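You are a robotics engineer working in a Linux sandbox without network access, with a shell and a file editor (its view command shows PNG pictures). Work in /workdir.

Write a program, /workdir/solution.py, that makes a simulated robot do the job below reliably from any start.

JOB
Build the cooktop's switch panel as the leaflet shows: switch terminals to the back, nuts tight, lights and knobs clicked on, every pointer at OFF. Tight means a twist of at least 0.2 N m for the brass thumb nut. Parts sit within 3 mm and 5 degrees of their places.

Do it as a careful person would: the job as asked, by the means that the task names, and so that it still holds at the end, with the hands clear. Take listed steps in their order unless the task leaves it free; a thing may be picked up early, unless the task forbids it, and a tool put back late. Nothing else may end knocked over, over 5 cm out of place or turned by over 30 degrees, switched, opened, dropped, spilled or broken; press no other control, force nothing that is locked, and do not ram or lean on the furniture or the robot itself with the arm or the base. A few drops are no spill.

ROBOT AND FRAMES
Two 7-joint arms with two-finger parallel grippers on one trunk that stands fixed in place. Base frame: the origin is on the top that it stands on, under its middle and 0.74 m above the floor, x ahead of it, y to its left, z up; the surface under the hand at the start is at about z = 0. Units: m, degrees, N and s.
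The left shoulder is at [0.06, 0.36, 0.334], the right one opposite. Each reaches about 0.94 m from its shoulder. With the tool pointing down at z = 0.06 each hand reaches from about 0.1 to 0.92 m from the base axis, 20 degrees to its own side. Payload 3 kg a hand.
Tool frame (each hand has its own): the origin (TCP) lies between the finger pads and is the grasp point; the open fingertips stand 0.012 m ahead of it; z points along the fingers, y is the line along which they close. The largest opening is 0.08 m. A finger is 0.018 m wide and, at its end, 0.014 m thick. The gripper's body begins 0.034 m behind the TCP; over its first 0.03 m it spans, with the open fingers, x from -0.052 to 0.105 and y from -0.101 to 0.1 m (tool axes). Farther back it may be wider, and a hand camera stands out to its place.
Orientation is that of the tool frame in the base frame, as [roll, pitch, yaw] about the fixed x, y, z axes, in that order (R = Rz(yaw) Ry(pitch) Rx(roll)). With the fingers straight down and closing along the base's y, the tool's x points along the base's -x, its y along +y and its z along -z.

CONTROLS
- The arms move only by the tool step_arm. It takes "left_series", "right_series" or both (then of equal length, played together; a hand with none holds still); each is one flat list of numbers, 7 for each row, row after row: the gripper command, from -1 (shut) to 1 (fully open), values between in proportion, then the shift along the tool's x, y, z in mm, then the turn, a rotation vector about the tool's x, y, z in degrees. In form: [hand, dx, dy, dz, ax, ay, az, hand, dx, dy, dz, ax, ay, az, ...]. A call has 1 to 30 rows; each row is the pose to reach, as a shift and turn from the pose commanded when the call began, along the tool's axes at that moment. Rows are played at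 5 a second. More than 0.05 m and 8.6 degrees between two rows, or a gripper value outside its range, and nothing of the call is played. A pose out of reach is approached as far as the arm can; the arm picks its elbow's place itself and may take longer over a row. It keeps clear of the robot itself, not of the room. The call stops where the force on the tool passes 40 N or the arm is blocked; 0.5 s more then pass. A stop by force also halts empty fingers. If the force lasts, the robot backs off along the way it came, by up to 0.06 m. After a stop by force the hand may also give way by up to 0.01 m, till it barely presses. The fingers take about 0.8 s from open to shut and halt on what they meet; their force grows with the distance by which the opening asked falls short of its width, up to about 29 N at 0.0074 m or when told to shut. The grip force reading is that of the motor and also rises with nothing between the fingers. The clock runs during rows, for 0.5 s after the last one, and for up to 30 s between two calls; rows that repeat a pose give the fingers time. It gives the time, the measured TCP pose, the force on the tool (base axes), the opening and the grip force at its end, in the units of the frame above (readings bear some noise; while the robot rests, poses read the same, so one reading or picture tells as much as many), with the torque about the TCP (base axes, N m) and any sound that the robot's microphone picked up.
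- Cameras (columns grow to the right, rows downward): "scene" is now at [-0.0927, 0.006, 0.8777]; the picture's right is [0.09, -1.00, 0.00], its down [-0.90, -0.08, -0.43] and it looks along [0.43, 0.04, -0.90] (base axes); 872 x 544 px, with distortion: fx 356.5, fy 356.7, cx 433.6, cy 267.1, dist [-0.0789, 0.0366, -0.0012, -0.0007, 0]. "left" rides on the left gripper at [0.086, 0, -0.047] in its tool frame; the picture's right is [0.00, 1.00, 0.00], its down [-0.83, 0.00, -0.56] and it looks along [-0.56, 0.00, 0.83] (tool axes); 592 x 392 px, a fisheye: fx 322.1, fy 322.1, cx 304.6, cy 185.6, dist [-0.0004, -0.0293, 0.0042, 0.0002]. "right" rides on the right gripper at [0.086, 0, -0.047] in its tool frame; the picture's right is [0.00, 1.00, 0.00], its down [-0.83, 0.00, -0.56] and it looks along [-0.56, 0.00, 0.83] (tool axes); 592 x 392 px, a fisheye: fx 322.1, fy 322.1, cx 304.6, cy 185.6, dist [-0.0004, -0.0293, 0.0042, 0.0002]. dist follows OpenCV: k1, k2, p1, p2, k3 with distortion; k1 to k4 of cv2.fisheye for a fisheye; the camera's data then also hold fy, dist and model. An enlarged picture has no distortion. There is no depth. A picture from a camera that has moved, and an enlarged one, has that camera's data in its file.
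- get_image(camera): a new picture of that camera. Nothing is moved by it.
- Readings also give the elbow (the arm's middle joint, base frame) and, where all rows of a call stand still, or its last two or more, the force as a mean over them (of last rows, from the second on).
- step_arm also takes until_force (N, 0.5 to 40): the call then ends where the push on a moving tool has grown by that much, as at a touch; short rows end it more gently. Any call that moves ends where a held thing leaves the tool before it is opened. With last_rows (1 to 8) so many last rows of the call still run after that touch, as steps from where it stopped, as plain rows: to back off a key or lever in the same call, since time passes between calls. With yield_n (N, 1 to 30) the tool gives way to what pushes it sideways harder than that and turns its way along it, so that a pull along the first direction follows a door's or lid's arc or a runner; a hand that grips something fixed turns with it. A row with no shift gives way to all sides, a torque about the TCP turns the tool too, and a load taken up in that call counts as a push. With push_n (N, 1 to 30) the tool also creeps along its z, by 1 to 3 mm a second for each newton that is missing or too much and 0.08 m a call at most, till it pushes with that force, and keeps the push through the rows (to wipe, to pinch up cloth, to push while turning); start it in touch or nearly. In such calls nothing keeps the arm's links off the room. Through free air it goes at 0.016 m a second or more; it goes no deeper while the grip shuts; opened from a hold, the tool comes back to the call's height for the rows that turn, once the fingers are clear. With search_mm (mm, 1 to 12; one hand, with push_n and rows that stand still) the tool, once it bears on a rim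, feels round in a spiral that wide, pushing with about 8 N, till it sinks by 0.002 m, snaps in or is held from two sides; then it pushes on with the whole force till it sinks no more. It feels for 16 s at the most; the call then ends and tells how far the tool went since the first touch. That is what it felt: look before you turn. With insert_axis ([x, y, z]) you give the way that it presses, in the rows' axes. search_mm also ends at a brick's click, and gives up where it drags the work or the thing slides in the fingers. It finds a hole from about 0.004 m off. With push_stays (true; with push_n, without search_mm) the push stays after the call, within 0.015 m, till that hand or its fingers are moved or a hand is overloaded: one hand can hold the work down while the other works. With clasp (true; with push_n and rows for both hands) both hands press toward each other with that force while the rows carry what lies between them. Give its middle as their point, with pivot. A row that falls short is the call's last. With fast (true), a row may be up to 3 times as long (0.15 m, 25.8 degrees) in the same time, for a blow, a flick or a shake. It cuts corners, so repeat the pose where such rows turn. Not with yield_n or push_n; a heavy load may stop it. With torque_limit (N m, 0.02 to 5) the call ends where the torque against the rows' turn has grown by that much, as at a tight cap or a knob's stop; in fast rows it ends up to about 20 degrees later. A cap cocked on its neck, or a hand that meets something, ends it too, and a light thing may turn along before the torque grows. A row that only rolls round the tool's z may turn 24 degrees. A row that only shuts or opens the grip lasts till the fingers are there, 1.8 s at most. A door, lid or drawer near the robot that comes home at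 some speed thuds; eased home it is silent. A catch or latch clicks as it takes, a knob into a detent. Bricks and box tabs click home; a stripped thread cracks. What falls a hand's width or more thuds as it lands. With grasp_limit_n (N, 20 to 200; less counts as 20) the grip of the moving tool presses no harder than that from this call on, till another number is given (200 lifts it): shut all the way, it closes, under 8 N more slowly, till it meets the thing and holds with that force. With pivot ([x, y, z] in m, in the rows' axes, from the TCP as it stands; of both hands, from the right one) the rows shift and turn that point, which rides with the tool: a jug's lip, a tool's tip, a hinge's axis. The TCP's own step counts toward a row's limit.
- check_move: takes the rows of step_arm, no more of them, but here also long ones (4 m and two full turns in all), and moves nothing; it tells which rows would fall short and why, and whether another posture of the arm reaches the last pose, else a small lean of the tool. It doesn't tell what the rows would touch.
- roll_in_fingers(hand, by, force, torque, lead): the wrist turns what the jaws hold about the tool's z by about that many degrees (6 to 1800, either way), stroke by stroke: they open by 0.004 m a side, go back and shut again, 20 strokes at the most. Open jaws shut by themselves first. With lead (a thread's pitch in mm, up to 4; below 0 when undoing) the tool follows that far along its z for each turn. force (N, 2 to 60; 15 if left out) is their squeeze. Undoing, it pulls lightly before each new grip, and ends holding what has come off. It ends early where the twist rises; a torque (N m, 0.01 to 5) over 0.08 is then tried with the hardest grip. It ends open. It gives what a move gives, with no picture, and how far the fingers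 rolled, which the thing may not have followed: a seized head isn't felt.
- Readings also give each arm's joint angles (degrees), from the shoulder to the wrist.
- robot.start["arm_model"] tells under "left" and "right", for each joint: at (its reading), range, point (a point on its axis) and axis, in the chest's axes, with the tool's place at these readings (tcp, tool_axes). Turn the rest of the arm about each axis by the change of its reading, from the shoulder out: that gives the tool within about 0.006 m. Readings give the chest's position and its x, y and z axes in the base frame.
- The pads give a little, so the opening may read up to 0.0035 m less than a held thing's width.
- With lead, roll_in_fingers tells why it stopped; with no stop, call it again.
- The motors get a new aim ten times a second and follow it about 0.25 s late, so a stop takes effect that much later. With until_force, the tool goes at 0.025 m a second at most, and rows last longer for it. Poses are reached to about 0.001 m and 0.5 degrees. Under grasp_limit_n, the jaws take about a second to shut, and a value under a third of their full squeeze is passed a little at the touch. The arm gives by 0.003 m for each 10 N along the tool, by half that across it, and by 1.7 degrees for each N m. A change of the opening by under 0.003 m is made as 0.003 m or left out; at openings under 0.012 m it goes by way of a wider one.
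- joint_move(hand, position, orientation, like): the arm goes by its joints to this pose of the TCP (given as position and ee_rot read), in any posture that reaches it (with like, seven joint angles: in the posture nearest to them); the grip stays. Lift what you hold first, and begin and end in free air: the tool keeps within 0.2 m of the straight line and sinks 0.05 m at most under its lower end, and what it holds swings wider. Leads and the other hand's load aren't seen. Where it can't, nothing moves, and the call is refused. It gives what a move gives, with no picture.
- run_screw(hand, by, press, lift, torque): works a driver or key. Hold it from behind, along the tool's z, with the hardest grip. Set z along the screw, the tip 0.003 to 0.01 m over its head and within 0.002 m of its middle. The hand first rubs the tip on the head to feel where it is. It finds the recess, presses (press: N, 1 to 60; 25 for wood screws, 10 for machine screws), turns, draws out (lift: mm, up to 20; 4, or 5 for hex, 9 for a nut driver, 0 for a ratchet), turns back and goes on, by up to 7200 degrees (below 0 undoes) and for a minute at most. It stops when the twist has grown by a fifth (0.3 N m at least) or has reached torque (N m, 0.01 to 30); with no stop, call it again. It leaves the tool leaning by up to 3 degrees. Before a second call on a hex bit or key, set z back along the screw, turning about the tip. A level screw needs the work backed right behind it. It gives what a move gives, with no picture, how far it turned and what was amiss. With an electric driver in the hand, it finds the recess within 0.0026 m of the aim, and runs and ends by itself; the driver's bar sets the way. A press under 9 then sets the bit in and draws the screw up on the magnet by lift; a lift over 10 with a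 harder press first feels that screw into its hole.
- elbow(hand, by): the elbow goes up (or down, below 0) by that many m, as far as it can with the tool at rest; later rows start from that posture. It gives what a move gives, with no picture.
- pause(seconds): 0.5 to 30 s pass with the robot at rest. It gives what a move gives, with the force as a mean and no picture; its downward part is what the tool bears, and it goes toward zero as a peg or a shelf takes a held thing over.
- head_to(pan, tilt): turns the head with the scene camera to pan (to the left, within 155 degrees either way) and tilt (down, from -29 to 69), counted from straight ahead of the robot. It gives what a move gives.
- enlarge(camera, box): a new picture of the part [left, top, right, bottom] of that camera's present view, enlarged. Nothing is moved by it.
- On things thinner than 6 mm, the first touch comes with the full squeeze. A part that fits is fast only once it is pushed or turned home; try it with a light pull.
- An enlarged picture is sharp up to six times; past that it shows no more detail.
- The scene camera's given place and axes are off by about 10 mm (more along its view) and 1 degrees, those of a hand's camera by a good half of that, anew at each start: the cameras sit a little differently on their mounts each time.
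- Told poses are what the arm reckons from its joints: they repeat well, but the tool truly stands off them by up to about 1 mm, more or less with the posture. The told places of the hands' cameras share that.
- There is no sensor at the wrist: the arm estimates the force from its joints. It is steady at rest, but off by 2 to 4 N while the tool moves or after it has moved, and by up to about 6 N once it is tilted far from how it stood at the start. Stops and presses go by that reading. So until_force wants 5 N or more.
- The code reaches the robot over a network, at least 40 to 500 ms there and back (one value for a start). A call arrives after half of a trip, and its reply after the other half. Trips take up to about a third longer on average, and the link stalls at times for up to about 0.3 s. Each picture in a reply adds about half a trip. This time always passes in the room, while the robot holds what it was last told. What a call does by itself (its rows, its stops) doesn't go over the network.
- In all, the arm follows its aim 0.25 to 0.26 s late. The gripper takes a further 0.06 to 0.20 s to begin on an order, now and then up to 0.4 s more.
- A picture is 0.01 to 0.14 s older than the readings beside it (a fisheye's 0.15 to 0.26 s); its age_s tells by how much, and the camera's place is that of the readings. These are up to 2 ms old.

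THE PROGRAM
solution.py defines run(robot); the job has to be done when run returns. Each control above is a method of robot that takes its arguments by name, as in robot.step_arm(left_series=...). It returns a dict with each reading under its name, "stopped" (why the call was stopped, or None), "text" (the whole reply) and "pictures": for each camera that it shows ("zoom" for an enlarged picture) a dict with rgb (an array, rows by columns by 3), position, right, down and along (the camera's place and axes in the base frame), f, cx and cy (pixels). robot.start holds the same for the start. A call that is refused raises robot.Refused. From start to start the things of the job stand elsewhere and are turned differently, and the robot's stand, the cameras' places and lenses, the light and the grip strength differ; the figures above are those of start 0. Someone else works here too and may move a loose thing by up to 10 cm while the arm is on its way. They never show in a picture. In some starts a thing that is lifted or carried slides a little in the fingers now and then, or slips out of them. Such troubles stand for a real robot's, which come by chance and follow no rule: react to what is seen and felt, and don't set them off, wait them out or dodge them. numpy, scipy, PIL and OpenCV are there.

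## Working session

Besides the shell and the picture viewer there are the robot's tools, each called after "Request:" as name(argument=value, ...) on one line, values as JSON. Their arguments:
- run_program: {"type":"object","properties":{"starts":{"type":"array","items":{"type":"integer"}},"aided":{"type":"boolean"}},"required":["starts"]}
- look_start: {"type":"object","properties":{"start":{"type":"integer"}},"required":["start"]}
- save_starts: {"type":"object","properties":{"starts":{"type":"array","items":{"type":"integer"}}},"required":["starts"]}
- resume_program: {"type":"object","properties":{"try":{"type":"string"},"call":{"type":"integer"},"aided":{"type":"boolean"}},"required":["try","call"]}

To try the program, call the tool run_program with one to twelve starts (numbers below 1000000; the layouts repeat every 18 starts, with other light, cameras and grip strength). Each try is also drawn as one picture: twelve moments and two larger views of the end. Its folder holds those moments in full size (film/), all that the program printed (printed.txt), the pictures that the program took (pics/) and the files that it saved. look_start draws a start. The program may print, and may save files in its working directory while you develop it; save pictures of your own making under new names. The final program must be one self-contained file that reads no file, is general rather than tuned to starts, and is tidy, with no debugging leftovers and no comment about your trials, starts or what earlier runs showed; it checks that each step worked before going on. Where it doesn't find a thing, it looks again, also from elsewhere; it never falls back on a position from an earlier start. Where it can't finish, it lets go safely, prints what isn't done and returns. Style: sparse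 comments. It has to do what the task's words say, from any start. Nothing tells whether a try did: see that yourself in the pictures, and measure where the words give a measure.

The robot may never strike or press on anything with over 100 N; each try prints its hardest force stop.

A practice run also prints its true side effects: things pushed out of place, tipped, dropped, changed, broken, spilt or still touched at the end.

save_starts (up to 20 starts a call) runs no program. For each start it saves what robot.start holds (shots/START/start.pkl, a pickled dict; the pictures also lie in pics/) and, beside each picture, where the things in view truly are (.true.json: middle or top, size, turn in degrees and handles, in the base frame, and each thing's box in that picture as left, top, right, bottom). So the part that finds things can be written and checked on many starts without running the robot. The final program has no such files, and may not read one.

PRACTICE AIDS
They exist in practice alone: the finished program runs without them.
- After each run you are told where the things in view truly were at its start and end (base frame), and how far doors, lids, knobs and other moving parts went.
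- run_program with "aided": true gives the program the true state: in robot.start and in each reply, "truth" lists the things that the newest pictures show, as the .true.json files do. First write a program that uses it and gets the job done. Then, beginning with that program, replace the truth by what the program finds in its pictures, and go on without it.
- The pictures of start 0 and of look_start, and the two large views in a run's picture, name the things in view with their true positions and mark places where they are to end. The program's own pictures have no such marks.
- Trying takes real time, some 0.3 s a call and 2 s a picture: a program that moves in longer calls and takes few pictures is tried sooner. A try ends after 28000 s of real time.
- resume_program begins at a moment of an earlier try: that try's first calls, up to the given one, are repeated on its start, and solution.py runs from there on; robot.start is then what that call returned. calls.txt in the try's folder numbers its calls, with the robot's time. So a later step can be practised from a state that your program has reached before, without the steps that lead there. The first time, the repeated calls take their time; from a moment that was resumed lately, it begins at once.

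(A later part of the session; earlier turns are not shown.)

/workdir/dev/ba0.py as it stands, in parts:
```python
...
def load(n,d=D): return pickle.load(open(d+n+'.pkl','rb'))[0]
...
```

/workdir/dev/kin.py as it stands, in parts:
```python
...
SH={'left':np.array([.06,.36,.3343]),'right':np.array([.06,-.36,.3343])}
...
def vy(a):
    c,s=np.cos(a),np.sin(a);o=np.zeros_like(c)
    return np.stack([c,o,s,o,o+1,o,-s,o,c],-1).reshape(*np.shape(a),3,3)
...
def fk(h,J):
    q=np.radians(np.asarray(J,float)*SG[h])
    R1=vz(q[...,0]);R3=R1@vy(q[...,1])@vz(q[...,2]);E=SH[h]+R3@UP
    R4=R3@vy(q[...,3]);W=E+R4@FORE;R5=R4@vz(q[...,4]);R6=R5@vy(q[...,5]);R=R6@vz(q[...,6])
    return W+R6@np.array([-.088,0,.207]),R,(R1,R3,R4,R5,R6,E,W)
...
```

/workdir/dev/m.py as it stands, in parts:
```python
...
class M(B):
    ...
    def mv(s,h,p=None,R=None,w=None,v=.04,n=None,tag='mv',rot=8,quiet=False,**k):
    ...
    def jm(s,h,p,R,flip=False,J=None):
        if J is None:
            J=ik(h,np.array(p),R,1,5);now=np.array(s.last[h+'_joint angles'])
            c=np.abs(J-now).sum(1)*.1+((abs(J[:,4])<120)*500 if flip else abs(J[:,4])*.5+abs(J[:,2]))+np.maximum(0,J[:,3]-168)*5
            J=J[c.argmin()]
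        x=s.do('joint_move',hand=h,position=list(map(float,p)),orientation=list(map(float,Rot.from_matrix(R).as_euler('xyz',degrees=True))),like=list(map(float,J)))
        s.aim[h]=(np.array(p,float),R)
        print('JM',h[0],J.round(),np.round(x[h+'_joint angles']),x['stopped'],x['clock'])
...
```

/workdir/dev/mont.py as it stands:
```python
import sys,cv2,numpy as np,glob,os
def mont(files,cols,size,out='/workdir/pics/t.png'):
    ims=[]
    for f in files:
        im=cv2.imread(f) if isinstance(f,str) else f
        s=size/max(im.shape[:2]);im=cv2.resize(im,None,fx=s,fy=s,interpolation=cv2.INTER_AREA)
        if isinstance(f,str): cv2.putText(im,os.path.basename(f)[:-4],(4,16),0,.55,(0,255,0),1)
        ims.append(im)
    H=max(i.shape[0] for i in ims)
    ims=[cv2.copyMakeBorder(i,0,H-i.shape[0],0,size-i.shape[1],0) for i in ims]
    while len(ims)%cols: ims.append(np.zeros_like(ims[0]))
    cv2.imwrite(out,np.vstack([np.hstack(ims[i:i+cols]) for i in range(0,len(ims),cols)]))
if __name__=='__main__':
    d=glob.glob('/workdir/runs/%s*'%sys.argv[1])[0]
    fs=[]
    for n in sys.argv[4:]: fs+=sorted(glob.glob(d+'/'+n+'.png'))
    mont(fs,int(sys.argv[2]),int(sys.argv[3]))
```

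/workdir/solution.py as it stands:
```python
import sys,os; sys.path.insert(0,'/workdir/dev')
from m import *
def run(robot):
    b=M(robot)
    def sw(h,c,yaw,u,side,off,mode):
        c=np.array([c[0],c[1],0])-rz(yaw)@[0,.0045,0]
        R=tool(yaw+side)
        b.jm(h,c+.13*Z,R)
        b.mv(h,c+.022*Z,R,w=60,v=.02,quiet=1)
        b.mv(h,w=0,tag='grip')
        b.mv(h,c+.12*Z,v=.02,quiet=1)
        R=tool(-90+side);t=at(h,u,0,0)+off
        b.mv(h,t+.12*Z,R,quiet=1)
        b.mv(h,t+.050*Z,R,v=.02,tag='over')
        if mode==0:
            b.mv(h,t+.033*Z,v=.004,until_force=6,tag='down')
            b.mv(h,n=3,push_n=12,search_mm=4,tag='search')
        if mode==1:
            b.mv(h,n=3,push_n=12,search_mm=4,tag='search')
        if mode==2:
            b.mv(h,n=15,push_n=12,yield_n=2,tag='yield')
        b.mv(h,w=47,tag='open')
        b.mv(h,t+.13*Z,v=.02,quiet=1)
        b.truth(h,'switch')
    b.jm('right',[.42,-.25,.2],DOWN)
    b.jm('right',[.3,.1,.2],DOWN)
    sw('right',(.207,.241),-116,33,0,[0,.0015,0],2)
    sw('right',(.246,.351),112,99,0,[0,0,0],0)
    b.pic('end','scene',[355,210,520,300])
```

View /workdir/runs/011_start0/film.png

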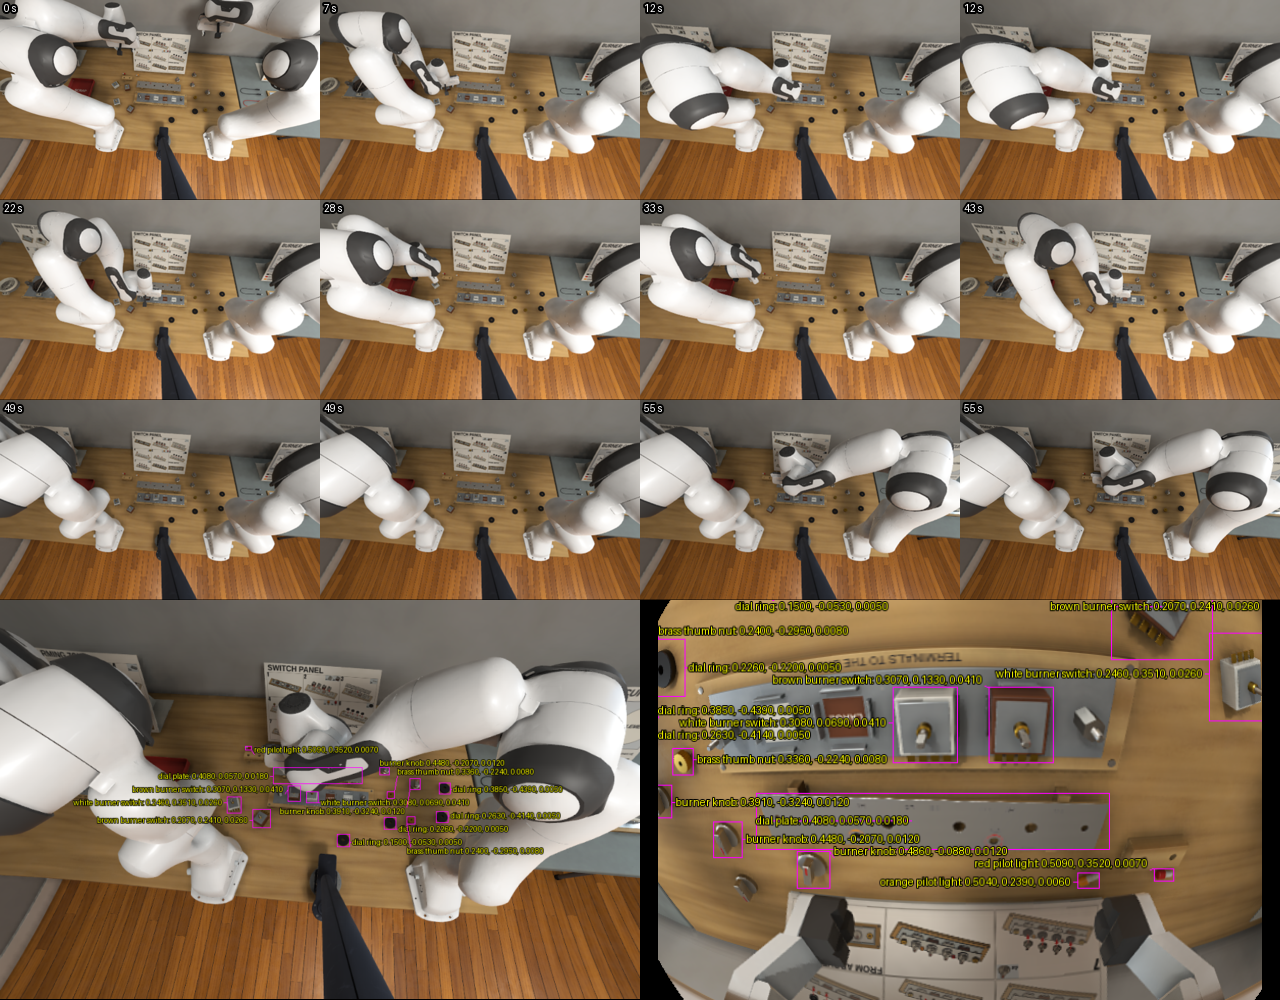

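```bash
cd /workdir/dev; cat > body.py <<'EOF'
from kin import *
def chain(link,a,b,r,n): return [(link,*(np.array(a,float)+(np.array(b,float)-a)*t),r) for t in np.linspace(0,1,n)]
# link: 0 base,1 shoulder,2 upper arm(R2),3 elbow (R3 at E),4 forearm(R4 at E),5 (R5 at W),6 (R6 at W),7 tool
BALLS=np.array(chain(0,(0,0,-.30),(0,0,-.19),.068,3)+chain(0,(-.07,0,-.28),(-.07,0,-.28),.085,1)
 +chain(1,(0,0,-.16),(0,-.07,0),.06,5)+chain(2,(0,.07,0),(0,0,.17),.06,5)+chain(2,(0,0,0),(0,0,0),.06,1)
 +chain(3,(-.0825,0,-.11),(0,.055,0),.06,4)+chain(4,(0,-.055,0),(-.0825,0,.11),.06,4)
 +chain(5,(0,0,-.23),(0,.04,-.17),.057,2)+chain(5,(0,.075,-.14),(0,.085,-.05),.035,3)+chain(5,(0,.07,0),(0,.07,0),.055,1)
 +chain(6,(0,0,0),(-.088,0,-.03),.055,3)+chain(6,(-.088,0,.02),(-.088,0,.065),.047,2)
 +chain(7,(0,-.055,-.125),(0,.055,-.125),.03,2)+chain(7,(0,-.072,-.068),(0,.072,-.068),.036,5)+chain(7,(.05,0,-.075),(.088,0,-.052),.02,2)
 +chain(7,(0,-.04,-.01),(0,.04,-.01),.018,3))
LINK=BALLS[:,0].astype(int);RAD=BALLS[:,4]
def balls(h,J):
    J=np.asarray(J,float);p,R,(R1,R3,R4,R5,R6,E,W)=fk(h,J)
    R2=R1@vy(np.radians(J[...,1]));S=SH[h]+0*p
    Rs=np.stack([np.eye(3)+0*R,R1,R2,R3,R4,R5,R6,R],-3);Ps=np.stack([S,S,S,E,E,W,W,p],-2)
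    return Ps[...,LINK,:]+np.einsum('...nij,nj->...ni',Rs[...,LINK,:,:],BALLS[:,1:4])
def selfd(h,J):
    X=balls(h,J);D=np.linalg.norm(X[:,None]-X[None],axis=2)-RAD[:,None]-RAD[None]
    D[~((LINK[:,None]<=2)&(LINK[None]>=5))]=9
    i,j=np.unravel_index(D.argmin(),D.shape);return D[i,j],i,j
if __name__=='__main__':
    g=pickle.load(open('/workdir/runs/009_start1/guard.pkl','rb'))
    for e in g:
        if e[0]=='in':
            d,i,j=selfd('right',e[6]);p=e[7]
            print('z',e[2],'yaw',e[3],'r %.3f'%np.hypot(p[0]-.06,p[1]+.36),'d %.3f'%d,LINK[i],i,LINK[j],j,np.round(e[6]).astype(int),e[8][14:60])
        if e[0]=='refused': print('refused',e[1].round(),selfd('right',e[1]),e[2])
EOF
python body.py
```

```text
z 0.09 yaw 180 r 0.184 d 0.008 1 8 6 31 [  59    4  -71  164 -164  -15  -22] the arm would meet the robot's body; short by 
z 0.05 yaw 180 r 0.147 d 0.027 1 7 6 31 [-43   6   7 173 140  -1  62] the arm would meet the robot's body; short by 
z 0.09 yaw -150 r 0.188 d 0.009 2 9 6 31 [-54   8  83 165 152 -16   8] the arm would meet the robot's body; short by 
z 0.11 yaw -150 r 0.190 d 0.008 2 9 6 31 [-114    8  109  164  158  -20   -1] the arm would meet the robot's body; short by 
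z 0.11 yaw 180 r 0.194 d 0.011 1 8 6 31 [ 111    6 -109  163 -163  -20  -24] the arm would meet the robot's body; short by 
z 0.13 yaw -90 r 0.190 d 0.013 2 9 6 31 [-164   18  120  166  145  -27  -44] the arm would meet the robot's body; short by 
z 0.05 yaw -90 r 0.196 d 0.023 0 2 7 36 [ -33   10  -32  168 -124   -6 -165] the arm would meet the robot's body; short by 
z 0.09 yaw 150 r 0.183 d 0.007 1 8 6 31 [  32    4  -72  164 -165  -15    9] the arm would meet the robot's body; short by 
z 0.05 yaw 180 r 0.147 d 0.035 2 9 6 31 [ -75    6   -5  173 -140   -1  -63] the arm would meet the robot's body; short by 
z 0.11 yaw 180 r 0.190 d 0.008 2 9 6 31 [-110    7  112  164  162  -20   25] the arm would meet the robot's body; short by 
z 0.07 yaw 0 r 0.208 d 0.034 0 2 7 42 [ -72   12   60  164  132  -15 -118] the arm would meet the robot's body; short by 
z 0.13 yaw 0 r 0.179 d 0.008 2 9 6 31 [-117   16  128  167  150  -25 -139] the arm would meet the robot's body; short by 
z 0.11 yaw 150 r 0.196 d 0.011 2 9 6 31 [-96  10 106 164 151 -21  68] the arm would meet the robot's body; short by 
z 0.05 yaw -90 r 0.202 d 0.029 0 2 7 36 [-14  12  31 164 134  -8 -29] the arm would meet the robot's body; short by 
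z 0.07 yaw 150 r 0.156 d 0.006 2 9 6 31 [-79   5  60 170 150  -9  75] the arm would meet the robot's body; short by 
z 0.13 yaw -150 r 0.188 d 0.016 1 8 6 31 [ 131   14 -123  165 -152  -26  -68] the arm would meet the robot's body; short by 
z 0.05 yaw 180 r 0.153 d 0.036 1 7 6 31 [  2   6   9 172 139  -2  64] the arm would meet the robot's body; short by 
z 0.09 yaw -90 r 0.198 d 0.022 0 2 7 36 [  23    6  -61  162 -161  -16 -114] the arm would meet the robot's body; short by 
z 0.05 yaw 180 r 0.156 d 0.040 1 7 6 31 [ 26   7  11 172 138  -2  63] the arm would meet the robot's body; short by 
z 0.09 yaw 150 r 0.186 d 0.009 2 9 6 31 [-120    6   76  164  158  -16   60] the arm would meet the robot's body; short by 
z 0.05 yaw 180 r 0.156 d 0.038 1 7 6 31 [ 19   6  10 173 136  -2  66] the arm would meet the robot's body; short by 
z 0.13 yaw 90 r 0.205 d 0.017 1 7 7 35 [  52   12 -116  162 -155  -26   57] the arm would meet the robot's body; short by 
z 0.13 yaw 150 r 0.179 d 0.008 2 9 6 31 [-163   16  128  167  150  -26   71] the arm would meet the robot's body; short by 
z 0.11 yaw -90 r 0.197 d 0.012 1 8 6 31 [  52   10 -102  163 -152  -21 -127] the arm would meet the robot's body; short by 
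z 0.13 yaw 180 r 0.179 d 0.008 2 9 6 31 [-140   16  127  167  149  -26   42] the arm would meet the robot's body; short by 
z 0.05 yaw 0 r 0.210 d 0.035 0 1 7 42 [ -28   12   35  164  128   -9 -112] the arm would meet the robot's body; short by 
z 0.13 yaw 180 r 0.170 d 0.007 2 9 6 31 [-125   15  134  168  153  -25   37] the arm would meet the robot's body; short by 
z 0.13 yaw 90 r 0.210 d 0.021 1 7 7 35 [  70   14 -110  161 -150  -27   52] the arm would meet the robot's body; short by 
z 0.11 yaw 0 r 0.190 d 0.008 2 9 6 31 [-107    7  109  163  160  -20 -153] the arm would meet the robot's body; short by 
z 0.07 yaw 180 r 0.156 d 0.012 1 8 6 31 [  61    5  -51  169 -158   -9  -33] the arm would meet the robot's body; short by 
z 0.13 yaw -150 r 0.189 d 0.018 1 8 6 31 [  91   13 -125  165 -154  -25  -65] the arm would meet the robot's body; short by 
z 0.13 yaw 180 r 0.188 d 0.016 1 8 6 31 [ 133   14 -123  165 -152  -26  -37] the arm would meet the robot's body; short by 
z 0.07 yaw 150 r 0.156 d 0.009 1 8 6 31 [  47    5  -56  170 -154   -9   -9] the arm would meet the robot's body; short by 
z 0.09 yaw 180 r 0.183 d 0.013 1 8 6 31 [  67    4  -66  164 -165  -15  -21] the arm would meet the robot's body; short by 
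z 0.11 yaw 90 r 0.201 d 0.017 2 9 6 31 [-88   5  96 161 165 -20 110] the arm would meet the robot's body; short by 
z 0.13 yaw 180 r 0.181 d 0.010 2 9 6 31 [-164   16  126  166  150  -26   41] the arm would meet the robot's body; short by 
z 0.11 yaw 0 r 0.196 d 0.012 2 9 6 31 [ -73   11  103  164  150  -22 -140] the arm would meet the robot's body; short by 
z 0.05 yaw 180 r 0.156 d 0.035 1 7 6 31 [ 29   6   7 172 137  -2  66] the arm would meet the robot's body; short by 
z 0.07 yaw 180 r 0.157 d 0.012 2 9 6 31 [-19   5  53 169 154  -9  38] the arm would meet the robot's body; short by 
z 0.13 yaw 150 r 0.170 d 0.006 2 9 6 31 [-106   15  134  168  153  -25   69] the arm would meet the robot's body; short by 
```

```bash
cd /workdir; cat >> dev/m.py <<'EOF'
def jj(b,h,J):
    p,R,_=fk(h,np.array(J,float));b.jm(h,p,R,J=np.array(J,float))
EOF
python - <<'EOF'
s=open('solution.py').read()
s=s.replace("    b.jm('right',[.42,-.25,.2],DOWN)\n    b.jm('right',[.3,.1,.2],DOWN)\n","    jj(b,'left',[25,0,-100,125,0,55,0])\n")
open('solution.py','w').write(s)
EOF
```

```text
(no output)
```

Request:
resume_program(try="011_start0", call=25, aided=true)

```text
start 0: the program crashed; ended at 76 s after 12 calls; force stops 0; side effects: none; picture: runs/012_start0/film.png
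truly, at the start (base frame, m): brown burner switch middle [0.207, 0.241, 0.026], turned -116.0 degrees; white burner switch middle [0.246, 0.351, 0.026], turned 112.0 degrees; brown burner switch middle [0.382, 0.298, 0.026], turned -73.0 degrees; white burner switch middle [0.397, 0.392, 0.026], turned -135.0 degrees; dial plate middle [0.408, 0.057, 0.018], turned -92.0 degrees; dial ring middle [0.226, -0.22, 0.005], turned -76.0 degrees; dial ring middle [0.263, -0.414, 0.005], turned 158.0 degrees; dial ring middle [0.15, -0.053, 0.005], turned -158.0 degrees; dial ring middle [0.385, -0.439, 0.005], turned -59.0 degrees; brass thumb nut middle [0.24, -0.295, 0.008], turned 20.0 degrees; brass thumb nut middle [0.336, -0.224, 0.008], turned 157.0 degrees; red pilot light middle [0.509, 0.352, 0.007], turned -89.0 degrees; orange pilot light middle [0.504, 0.239, 0.006], turned 20.0 degrees; burner knob middle [0.448, -0.207, 0.012], turned -97.0 degrees; burner knob middle [0.391, -0.324, 0.012], turned -101.0 degrees; burner knob middle [0.486, -0.088, 0.012], turned 73.0 degrees
truly, at the end (base frame, m): brown burner switch middle [0.207, 0.241, 0.026], turned -116.0 degrees; white burner switch middle [0.246, 0.351, 0.026], turned 112.0 degrees; brown burner switch middle [0.307, 0.133, 0.041], turned -90.0 degrees; white burner switch middle [0.308, 0.069, 0.041], turned -90.0 degrees; dial plate middle [0.408, 0.057, 0.018], turned -92.0 degrees; dial ring middle [0.226, -0.22, 0.005], turned -76.0 degrees; dial ring middle [0.263, -0.414, 0.005], turned 158.0 degrees; dial ring middle [0.15, -0.053, 0.005], turned -158.0 degrees; dial ring middle [0.385, -0.439, 0.005], turned -59.0 degrees; brass thumb nut middle [0.24, -0.295, 0.008], turned 20.0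 degrees; brass thumb nut middle [0.336, -0.224, 0.008], turned 157.0 degrees; red pilot light middle [0.509, 0.352, 0.007], turned -89.0 degrees; orange pilot light middle [0.504, 0.239, 0.006], turned 20.0 degrees; burner knob middle [0.448, -0.207, 0.012], turned -97.0 degrees; burner knob middle [0.391, -0.324, 0.012], turned -101.0 degrees; burner knob middle [0.486, -0.088, 0.012], turned 73.0 degrees
JM l [  25.    0. -100.  125.    0.   55.    0.] [ 16.   0. -91. 125.   0.  55.  -0.] None 58.5
JM r [ 76.  28.   1. 112.  -1.  40. 103.] [ 77.  28.  -1. 112.   0.  41. 103.] None 60.3
grip r [202.9 242.7 104.1] F [-0.1, 0.3, 0.4] T [-0.06, 0.26, 0.11] gap 0.0 21.1 t 63.1 
over r [303.1   4.  132.1] F [0.5, 0.2, 0.6] T [-0.09, 0.16, -0.01] gap 0.0 21.0 t 68.7 
yield r [302.8   3.8  76.3] F [-0.1, 0.2, 0.4] T [-0.17, 0.15, 0.02] gap 0.0 21.7 t 72.4 
open r [302.8   3.8  76.2] F [-0.1, 0.2, 0.5] T [-0.17, 0.15, 0.02] gap 0.0471 0.2 t 73.9 
   truth [([0.207, 0.241, 0.026], -116.0, 0), ([0.246, 0.351, 0.026], 112.0, 0), ([0.307, 0.133, 0.041], -90.0, 0), ([0.308, 0.069, 0.041], -90.0, 0)]
Traceback (most recent call last):
  File "solution.py", line 27, in run
    sw('right',(.246,.351),112,99,0,[0,0,0],0)
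    ~~^^^^^^^^^^^^^^^^^^^^^^^^^^^^^^^^^^^^^^^^
  File "solution.py", line 8, in sw
    b.jm(h,c+.13*Z,R)
    ~~~~^^^^^^^^^^^^^
  File "/workdir/dev/m.py", line 28, in jm
    x=s.do('joint_move',hand=h,position=list(map(float,p)),orientation=list(map(float,Rot.from_matrix(R).as_euler('xyz',degrees=True))),like=list(map(float,J)))
  File "/workdir/dev/lib0.py", line 13, in do
    t=time.time(); r=getattr(s.r,name)(**k)
                     ~~~~~~~~~~~~~~~~~^^^^^
Refused: it found no way there; nothing moved
```

View /workdir/runs/006_start0/hand_side.png

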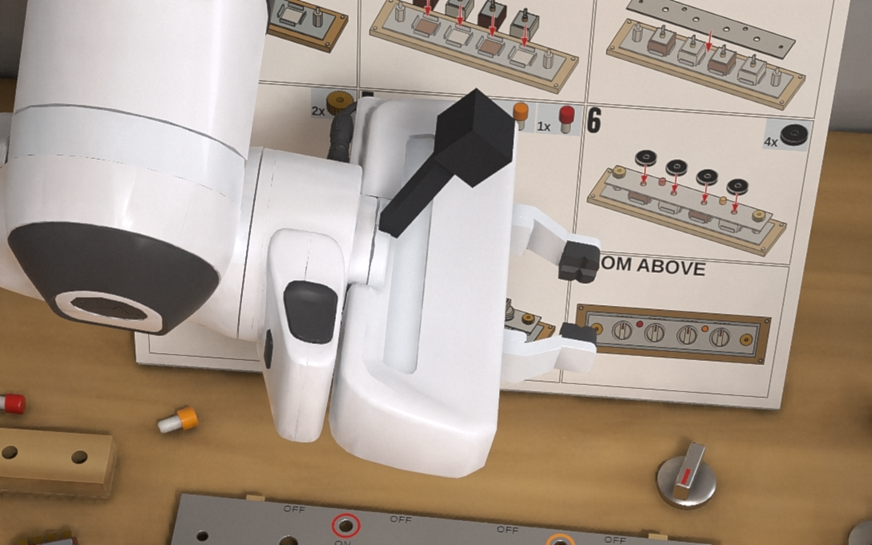

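```bash
cd /workdir/dev; python - <<'EOF'
from mont import mont
import glob
mont([glob.glob('/workdir/shots/%d/pics/*scene.png'%i)[0] for i in (1,3,4,5,7,8,10,11,12,13,14,16)],3,640)
EOF
grep -n "hand_side" -B6 /workdir/runs/006_start0/solution.py | cut -c1-200
```

```text
24-    view('left','sw1',[.397,.392,.02],-135,.04,.17,-15)
25-    view('left','sw2',[.397,.392,.02],-225,.04,.17,-15)
26-    b.go('left',[.35,.1,.25],rz(-90)@DOWN)
27-    for g in (1,0,-.7,-1):
28-        b.go('left',[.35,.1,.25],rz(-90)@DOWN,g=g,n=6);b.pic('fL%d'%(g*10),'left',[100,220,500,392])
29-    b.go('left',[.42,.0,.25],rx(-80)@rz(90)@DOWN,g=0)
30:    zoom(b,'hand_side','scene',[.42,.06,.27],.15)
```

View /workdir/pics/t.png

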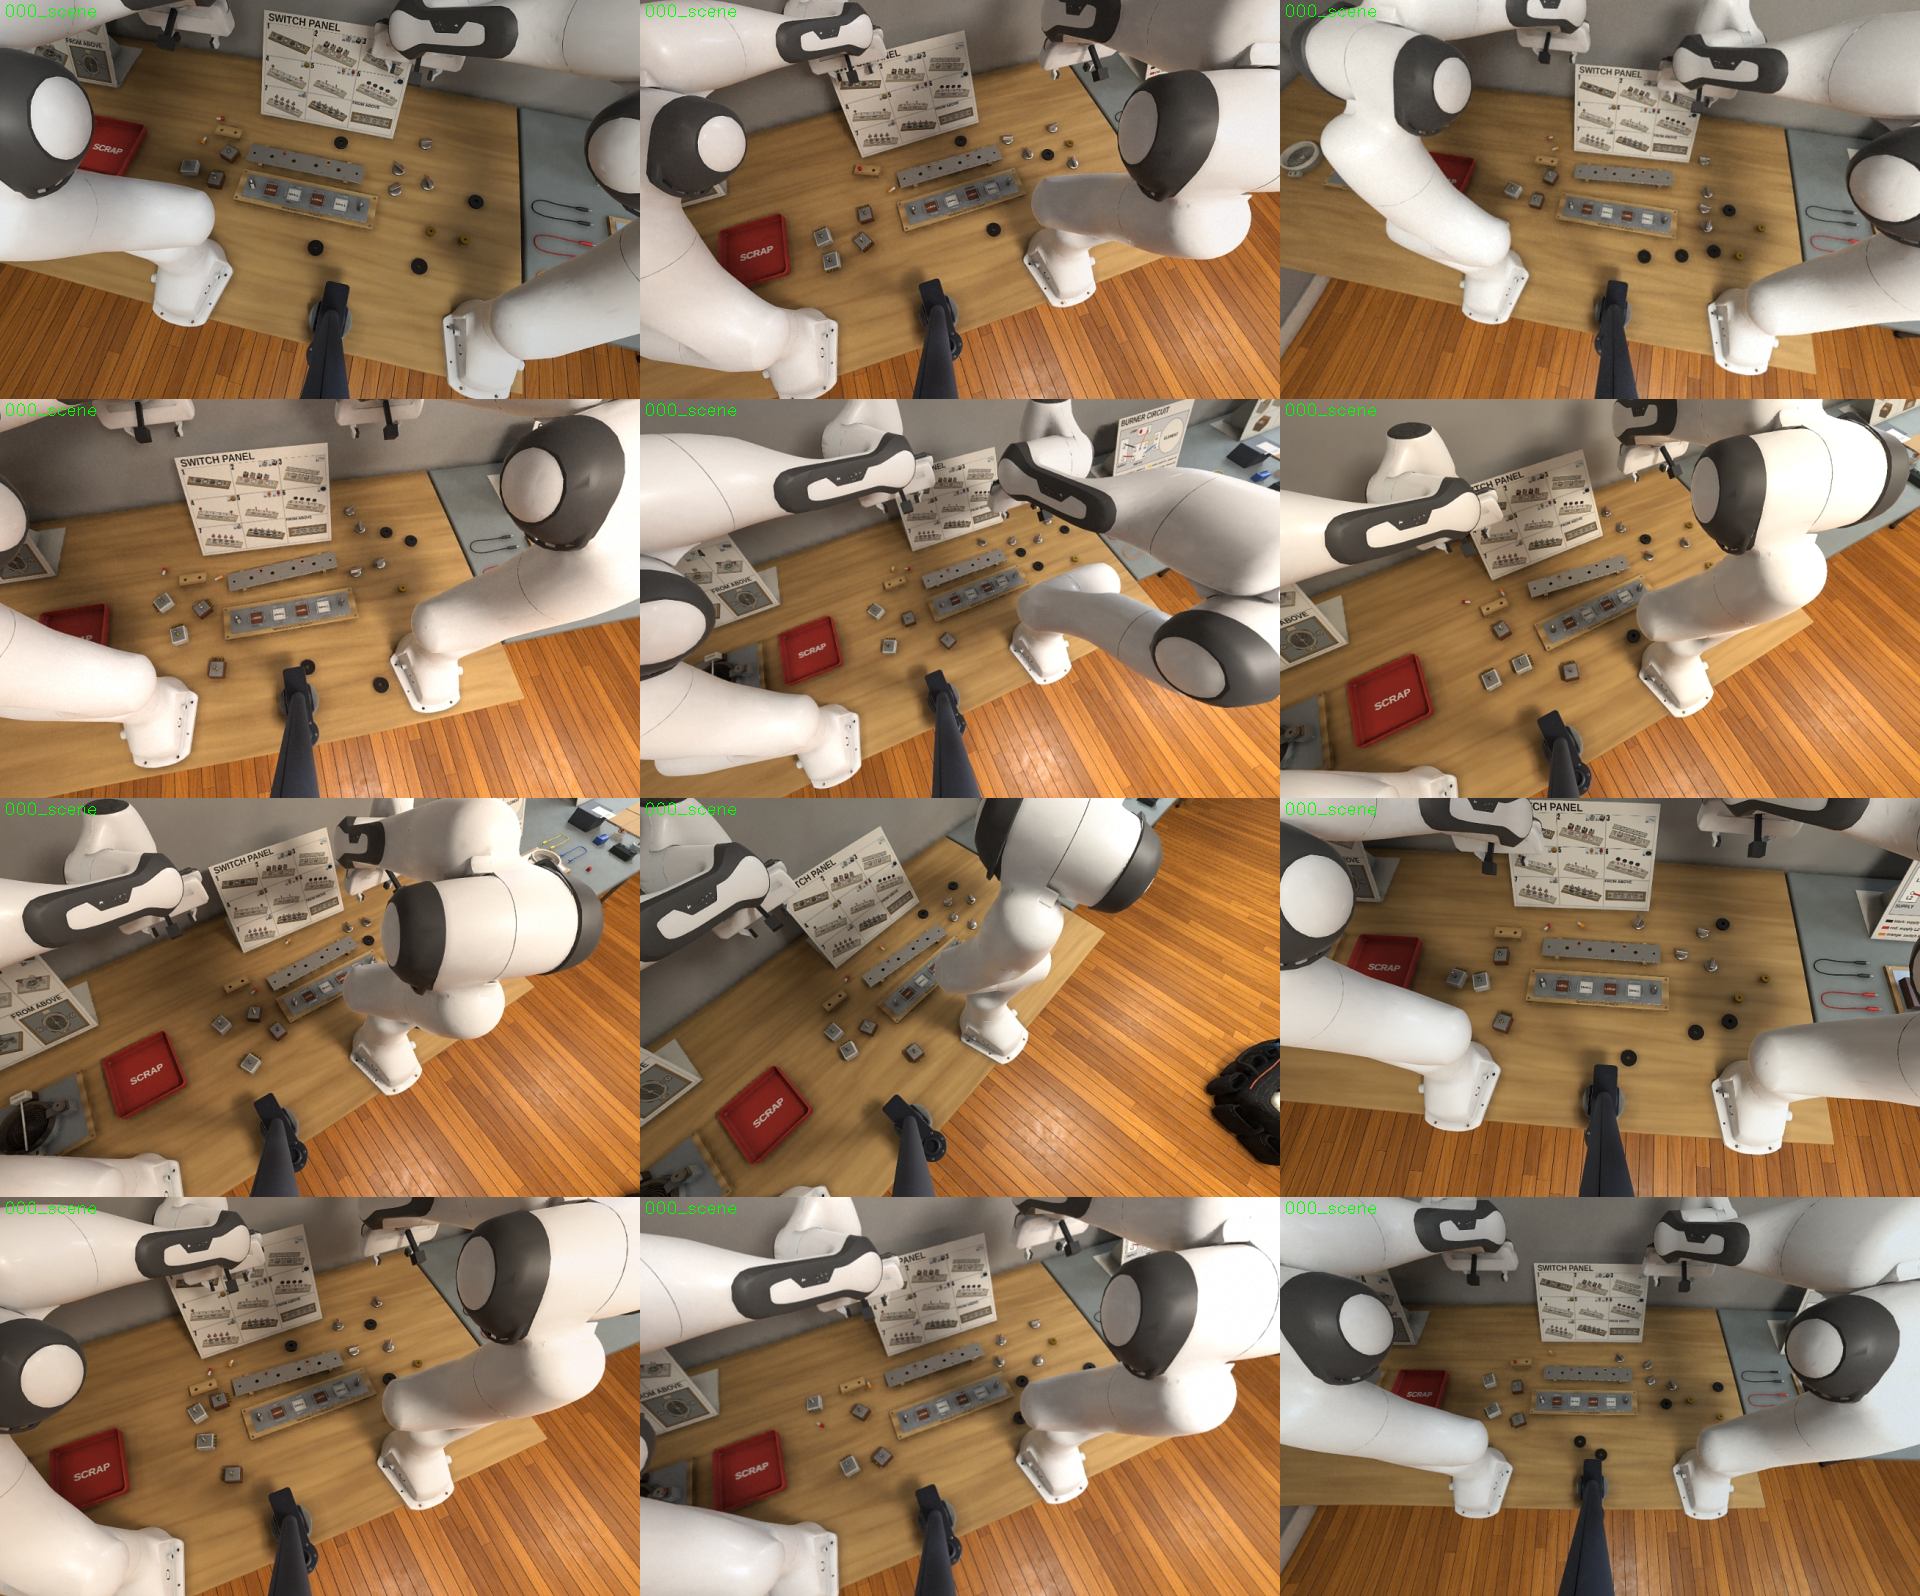

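```bash
cd /workdir; python - <<'EOF'
import pickle
g=pickle.load(open('/workdir/runs/009_start1/guard.pkl','rb'))
for e in g[:16]: print(e)
EOF
cat > solution.py <<'EOF'
import sys,os; sys.path.insert(0,'/workdir/dev')
from m import *
def run(robot):
    b=M(robot)
    jj(b,'left',[-45,-10,0,120,0,70,0])
    b.jm('right',[.42,-.05,.25],ry(40)@rz(180)@DOWN)
    b.pic('pole1','right')
    b.jm('right',[.40,-.05,.25],ry(70)@rz(180)@DOWN)
    b.pic('pole2','right')
    b.jm('right',[.40,-.15,.25],rz(-50)@ry(60)@rz(180)@DOWN)
    b.pic('pole3','right')
    b.jm('right',[.45,-.25,.2],rz(0)@ry(-30)@rz(0)@DOWN)
    b.pic('leaf','right')
EOF
```

```text
('pole', 0.03, 0, 0, "row 2 (row 2: the arm would meet the robot's body; short by 0.138 m and 0.0 degrees; no clear posture reaches the last pose from here)")
('pole', 0.03, 90, 0, "row 2 (row 2: the arm would meet the robot's body; short by 0.135 m and 0.0 degrees; no clear posture reaches the last pose from here)")
('pole', 0.1, 0, 0, "row 2 (row 2: the arm would meet the robot's body; short by 0.113 m and 0.0 degrees; no clear posture reaches the last pose from here)")
('pole', 0.1, 90, 0, "row 2 (row 2: the arm would meet the robot's body; short by 0.111 m and 0.0 degrees; no clear posture reaches the last pose from here)")
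('pole', 0.2, 0, 0, "row 2 (row 2: the arm would meet the robot's body; short by 0.091 m and 0.0 degrees; no clear posture reaches the last pose from here)")
('pole', 0.2, 90, 0, "row 2 (row 2: the arm would meet the robot's body; short by 0.089 m and 0.0 degrees; no clear posture reaches the last pose from here)")
('pole', 0.3, 0, 0, "row 2 (row 2: the arm would meet the robot's body; short by 0.069 m and 0.0 degrees; no clear posture reaches the last pose from here; it does with the tool turned by [30.0, 0.0, 0.0] degrees about the base axes)")
('pole', 0.3, 90, 0, "row 2 (row 2: the arm would meet the robot's body; short by 0.066 m and 0.0 degrees; no clear posture reaches the last pose from here)")
('pole', 0.02, 180, 0, "row 1, 2 (row 1: the arm would meet the robot's body; short by 0.247 m and 50.0 degrees; no clear posture reaches the last pose from here)")
('pole side', 0.02, 180, 0, "row 1, 2 (row 1: the arm would meet the robot's body; short by 0.216 m and 50.0 degrees; no clear posture reaches the last pose from here)")
('pole', 0.1, 180, 0, "row 1, 2 (row 1: the arm would meet the robot's body; short by 0.196 m and 50.0 degrees; no clear posture reaches the last pose from here)")
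('pole side', 0.1, 180, 0, "row 1, 2 (row 1: the arm would meet the robot's body; short by 0.156 m and 50.0 degrees; no clear posture reaches the last pose from here)")
('pole', 0.2, 180, 0, "row 1, 2 (row 1: the arm would meet the robot's body; short by 0.169 m and 50.0 degrees; no clear posture reaches the last pose from here)")
('pole side', 0.2, 180, 0, "row 1, 2 (row 1: the arm would meet the robot's body; short by 0.12 m and 50.0 degrees; no clear posture reaches the last pose from here; it does with the tool turned by [11.0, 11.0, 0.0] degrees about the base axes)")
('pole', 0.3, 180, 0, "row 1, 2 (row 1: the arm would meet the robot's body; short by 0.197 m and 50.0 degrees; no clear posture reaches the last pose from here; it does with the tool turned by [-21.0, 21.0, 0.0] degrees about the base axes)")
('pole side', 0.3, 180, 0, "row 1, 2 (row 1: the arm would meet the robot's body; short by 0.157 m and 50.0 degrees; another posture of the arm reaches the last pose)")
```

Request:
run_program(starts=[0], aided=true)

```text
start 0: the program ran to its end; ended at 16 s after 9 calls; force stops 0; side effects: none; picture: runs/013_start0/film.png
truly, at the start (base frame, m): brown burner switch middle [0.207, 0.241, 0.026], turned -116.0 degrees; white burner switch middle [0.246, 0.351, 0.026], turned 112.0 degrees; brown burner switch middle [0.382, 0.298, 0.026], turned -73.0 degrees; white burner switch middle [0.397, 0.392, 0.026], turned -135.0 degrees; dial plate middle [0.408, 0.057, 0.018], turned -92.0 degrees; dial ring middle [0.226, -0.22, 0.005], turned -76.0 degrees; dial ring middle [0.263, -0.414, 0.005], turned 158.0 degrees; dial ring middle [0.15, -0.053, 0.005], turned -158.0 degrees; dial ring middle [0.385, -0.439, 0.005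], turned -59.0 degrees; brass thumb nut middle [0.24, -0.295, 0.008], turned 20.0 degrees; brass thumb nut middle [0.336, -0.224, 0.008], turned 157.0 degrees; red pilot light middle [0.509, 0.352, 0.007], turned -89.0 degrees; orange pilot light middle [0.504, 0.239, 0.006], turned 20.0 degrees; burner knob middle [0.448, -0.207, 0.012], turned -97.0 degrees; burner knob middle [0.391, -0.324, 0.012], turned -101.0 degrees; burner knob middle [0.486, -0.088, 0.012], turned 73.0 degrees
truly, at the end (base frame, m): brown burner switch middle [0.207, 0.241, 0.026], turned -116.0 degrees; white burner switch middle [0.246, 0.351, 0.026], turned 112.0 degrees; brown burner switch middle [0.382, 0.298, 0.026], turned -73.0 degrees; white burner switch middle [0.397, 0.392, 0.026], turned -135.0 degrees; dial plate middle [0.408, 0.057, 0.018], turned -92.0 degrees; dial ring middle [0.226, -0.22, 0.005], turned -76.0 degrees; dial ring middle [0.263, -0.414, 0.005], turned 158.0 degrees; dial ring middle [0.15, -0.053, 0.005], turned -158.0 degrees; dial ring middle [0.385, -0.439, 0.005], turned -59.0 degrees; brass thumb nut middle [0.24, -0.295, 0.008], turned 20.0 degrees; brass thumb nut middle [0.336, -0.224, 0.008], turned 157.0 degrees; red pilot light middle [0.509, 0.352, 0.007], turned -89.0 degrees; orange pilot light middle [0.504, 0.239, 0.006], turned 20.0 degrees; burner knob middle [0.448, -0.207, 0.012], turned -97.0 degrees; burner knob middle [0.391, -0.324, 0.012], turned -101.0 degrees; burner knob middle [0.486, -0.088, 0.012], turned 73.0 degrees
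JM l [-45. -10.   0. 120.   0.  70.   0.] [-44. -10.  -1. 120.   0.  70.  -0.] None 3.0
JM r [  34.   13.   -2.  113.   20.   89. -155.] [  30.   13.    3.  113.   20.   89. -154.] None 7.8
pic pole1 (392, 592, 3) 322.1 1.1s
JM r [  29.   29.   -1.  100.   30.  116. -156.] [  26.   29.    2.  100.   29.  115. -155.] None 9.7
pic pole2 (392, 592, 3) 322.1 0.9s
JM r [ -18.    0.   28.  138.   49.   85. -145.] [ -17.    0.   27.  138.   49.   85. -145.] None 12.1
pic pole3 (392, 592, 3) 322.1 0.9s
JM r [ 35.  -3.   1. 151. 111. -18. -80.] [ 24.  -3.  12. 151. 114. -18. -83.] None 15.7
pic leaf (392, 592, 3) 322.1 0.9s
```

```bash
cd /workdir/dev; python mont.py 013 2 700 'pole*' leaf
```

```text
(no output)
```

View /workdir/pics/t.png

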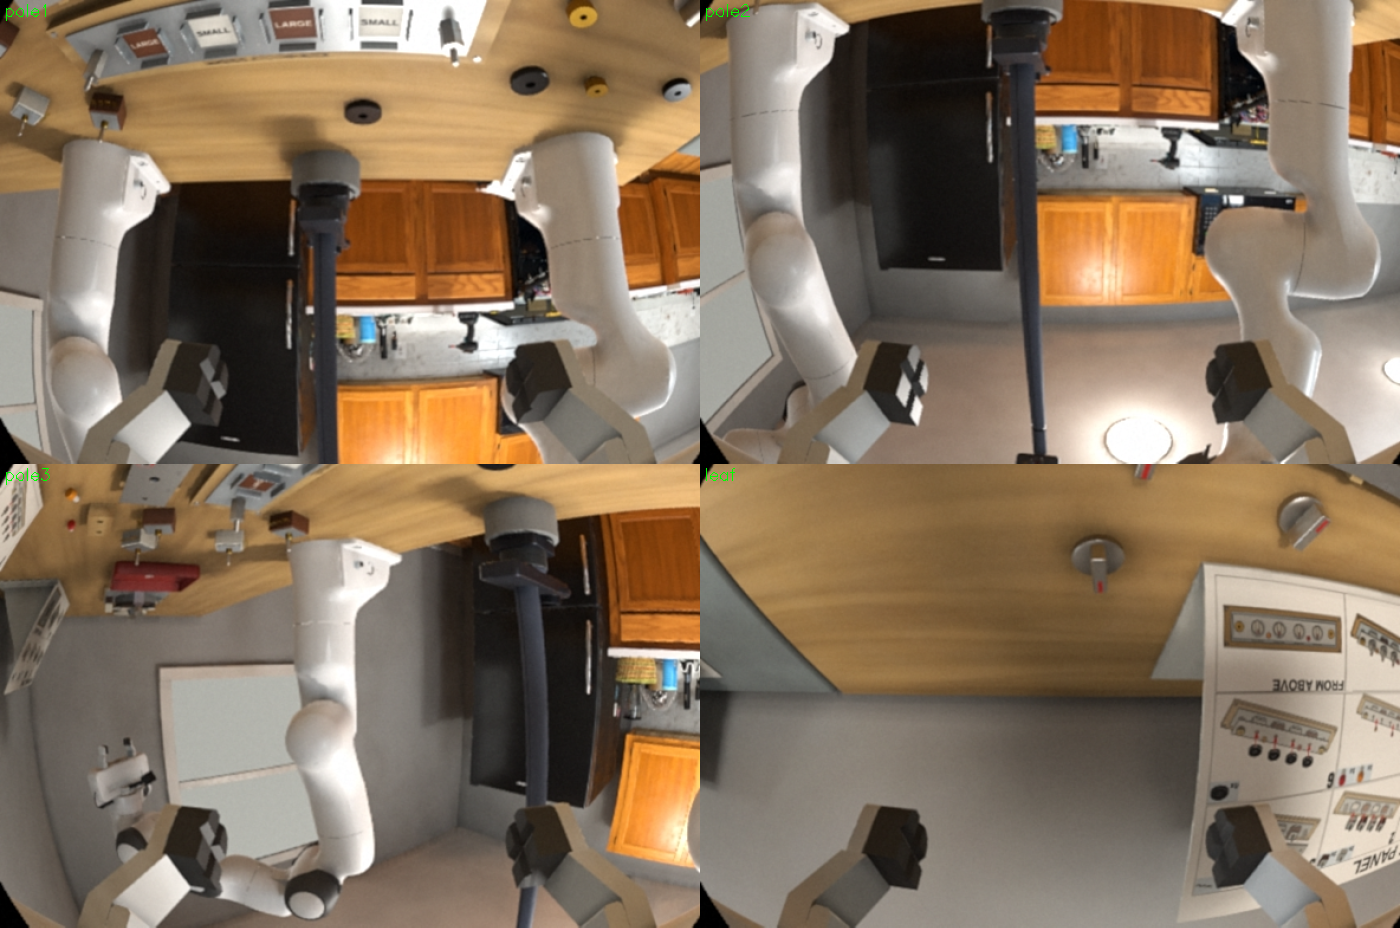

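```bash
cd /workdir/dev; cat > tri.py <<'EOF'
from ba0 import *
def ray(p,u):
    x=(np.array(u,float)-[p['cx'],p['cy']])/p['f'];r=np.linalg.norm(x);k=p.get('dist')
    t=np.linspace(0,1.3,400)
    if p.get('model')=='fisheye': x=x/r*np.tan(np.interp(r,t*(1+k[0]*t**2+k[1]*t**4+k[2]*t**6+k[3]*t**8),t))
    elif k is not None: t=np.linspace(0,2,400);x=x/r*np.interp(r,t*(1+k[0]*t**2+k[1]*t**4),t)
    d=x[0]*np.array(p['right'])+x[1]*np.array(p['down'])+p['along'];return np.array(p['position']),d/np.linalg.norm(d)
def tri(*rs):
    A=sum(np.eye(3)-np.outer(d,d) for o,d in rs);b=sum((np.eye(3)-np.outer(d,d))@o for o,d in rs);return np.linalg.solve(A,b)*1000
def onz(r,z=0): return (r[0]+r[1]*(z-r[0][2])/r[1][2])*1000
if __name__=='__main__':
    d='/workdir/runs/013_start0/';S=pickle.load(open('/workdir/shots/0/start.pkl','rb'))['pictures']['scene']
    print({k:v for k,v in S.items() if k!='rgb'})
    s=700/592
    print('bracket',tri(ray(S,(446,348)),ray(load('pole3',d),(482/s,(572-464)/s))))
    print('foot',onz(ray(load('pole1',d),(326/s,152/s))),onz(ray(load('pole1',d),(293/s,163/s))))
    L=load('leaf',d)
    print('leaf BR',tri(ray(S,(505,200)),ray(L,((1204-700)/s,(566-464)/s))),'TR',tri(ray(S,(520,95)),ray(L,((1178-700)/s,(921-464)/s))))
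    print('leaf BL',onz(ray(S,(366,192))),'BR',onz(ray(S,(505,200))),'foot back',onz(ray(L,((1153-700)/s,(678-464)/s))),'table back',onz(ray(L,((1000-700)/s,(695-464)/s))))
EOF
python tri.py
```

```text
{'position': array([-0.09,  0.01,  0.88]), 'right': array([ 0.09, -1.  ,  0.  ]), 'down': array([-0.9 , -0.08, -0.43]), 'along': array([ 0.43,  0.04, -0.9 ]), 'f': 356.5, 'cx': 433.6, 'cy': 267.1, 'fy': 356.7, 'dist': array([-0.08,  0.04, -0.  , -0.  ,  0.  ]), 'model': 'radial', 'age_s': 0.109}
bracket [ 84.56   1.37 102.95]
foot [40.89 -3.73  0.  ] [ 5.73 48.33 -0.  ]
leaf BR [ 545.39 -147.39   14.1 ] TR [ 694.65 -144.4   265.41]
leaf BL [554.34 269.79   0.  ] BR [ 561.74 -151.81    0.  ] foot back [ 744.43 -140.87    0.  ] table back [ 793.72 -327.49    0.  ]
```

```bash
cd /workdir; cat > solution.py <<'EOF'
import sys,os; sys.path.insert(0,'/workdir/dev')
from m import *
def run(robot):
    b=M(robot);h='left'
    jj(b,'right',[-45,-10,0,120,0,70,0])
    for lean,yaw in((0,0),(45,90),(60,90),(70,90),(-20,90),(-45,90)):
        R=rz(yaw)@DOWN@ry(lean)
        try:
            b.jm(h,[.42,.12,.2],R)
        except robot.Refused: print('ref');continue
        b.mv(h,[.42,.12,.085],w=20,quiet=1)
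        b.mv(h,[.42,.12,.0],v=.003,until_force=5,tag='lean %d'%lean)
        b.mv(h,[.42,.12,.2],quiet=1)
EOF
```

```text
(no output)
```

Request:
run_program(starts=[11], aided=true)

```text
start 11: the program ran to its end; ended at 63 s after 25 calls; force stops 0; side effects: none; picture: runs/014_start11/film.png
truly, at the start (base frame, m): brown burner switch middle [0.138, -0.142, 0.026], turned 84.0 degrees; white burner switch middle [0.299, -0.011, 0.026], turned -104.0 degrees; brown burner switch middle [0.312, -0.098, 0.026], turned -69.0 degrees; white burner switch middle [0.382, -0.014, 0.026], turned -86.0 degrees; dial plate middle [0.422, -0.37, 0.018], turned -96.0 degrees; dial ring middle [0.519, -0.549, 0.005], turned -105.0 degrees; dial ring middle [0.205, -0.721, 0.005], turned 80.0 degrees; dial ring middle [0.537, -0.742, 0.005], turned 96.0 degrees; dial ring middle [0.268, -0.8, 0.005], turned 111.0 degrees; brass thumb nut middle [0.092, -0.725, 0.008], turned 173.0 degrees; brass thumb nut middle [0.331, -0.809, 0.008], turned 150.0 degrees; red pilot light middle [0.508, -0.163, 0.007], turned -67.0 degrees; orange pilot light middle [0.514, -0.333, 0.007], turned -7.0 degrees; burner knob middle [0.34, -0.635, 0.012], turned -143.0 degrees; burner knob middle [0.428, -0.729, 0.012], turned -113.0 degrees; burner knob middle [0.419, -0.615, 0.012], turned -165.0 degrees
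truly, at the end (base frame, m): brown burner switch middle [0.138, -0.142, 0.026], turned 84.0 degrees; white burner switch middle [0.299, -0.011, 0.026], turned -104.0 degrees; brown burner switch middle [0.312, -0.098, 0.026], turned -69.0 degrees; white burner switch middle [0.382, -0.014, 0.026], turned -86.0 degrees; dial plate middle [0.422, -0.37, 0.018], turned -96.0 degrees; dial ring middle [0.519, -0.549, 0.005], turned -105.0 degrees; dial ring middle [0.205, -0.721, 0.005], turned 80.0 degrees; dial ring middle [0.537, -0.742, 0.005], turned 96.0 degrees; dial ring middle [0.268, -0.8, 0.005], turned 111.0 degrees; brass thumb nut middle [0.092, -0.725, 0.008], turned 173.0 degrees; brass thumb nut middle [0.331, -0.809, 0.008], turned 150.0 degrees; red pilot light middle [0.508, -0.163, 0.007], turned -67.0 degrees; orange pilot light middle [0.514, -0.333, 0.007], turned -7.0 degrees; burner knob middle [0.34, -0.635, 0.012], turned -143.0 degrees; burner knob middle [0.428, -0.729, 0.012], turned -113.0 degrees; burner knob middle [0.419, -0.615, 0.012], turned -165.0 degrees
JM r [-45. -10.   0. 120.   0.  70.   0.] [-44. -10.  -1. 120.  -0.  70.   0.] None 2.3
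JM l [ 36.  -7.  -2. 149.  -0.  38.  34.] [ 36.  -7.  -2. 149.  -1.  38.  34.] None 4.8
lean 0 l [420.  119.7  12.4] F [0.1, -0.7, 0.5] T [0.07, 0.08, 0.06] gap 0.0198 0.1 t 12.3 stopped in row 27 (left hand): the force on the tool changed by as much as was asked; the commanded pose now lies on the row's line, as far along as the tool got
JM l [ 17.  -8.   7. 154.  77.  42.  50.] [ 19.  -8.   5. 154.  77.  42.  50.] None 16.9
lean 45 l [420.2 119.6  34.7] F [0.9, 1.3, 3.5] T [0.03, 0.12, -0.12] gap 0.0198 0.0 t 22.7 stopped in row 19 (left hand): the force on the tool changed by as much as was asked; the commanded pose now lies on the row's line, as far along as the tool got
JM l [ 77.  -8. -59. 154.  85.  49.  36.] [ 73.  -8. -55. 154.  85.  50.  36.] None 27.1
lean 60 l [420.2 119.4  52.3] F [1.7, 0.2, 3.3] T [0.21, 0.22, 0.11] gap 0.0198 0.0 t 31.8 stopped in row 13 (left hand): the force on the tool changed by as much as was asked; the commanded pose now lies on the row's line, as far along as the tool got
JM l [  99.  -71. -100.  162.    0.   10.   83.] [ 99. -70. -99. 162.   4.  10.  80.] None 36.2
lean 70 l [420.3 119.9  63.1] F [1.8, 0.1, 3.2] T [0.24, 0.05, -0.17] gap 0.0198 0.1 t 40.4 stopped in row 9 (left hand): the force on the tool changed by as much as was asked; the commanded pose now lies on the row's line, as far along as the tool got
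JM l [131.  30. -92. 140.  17.  55. 114.] [131.  32. -92. 140.  19.  56. 112.] None 45.7
lean -20 l [419.3 119.6  14.8] F [0.0, -1.5, 2.6] T [0.19, 0.04, 0.08] gap 0.0198 0.2 t 53.0 stopped in row 26 (left hand): the force on the tool changed by as much as was asked; the commanded pose now lies on the row's line, as far along as the tool got
JM l [123.  52. -81. 128.  14.  73. 114.] [123.  54. -82. 128.  17.  74. 112.] None 56.1
lean -45 l [419.9 120.2  49.7] F [-1.2, -2.2, 1.4] T [0.09, -0.13, -0.12] gap 0.0198 0.1 t 61.0
```

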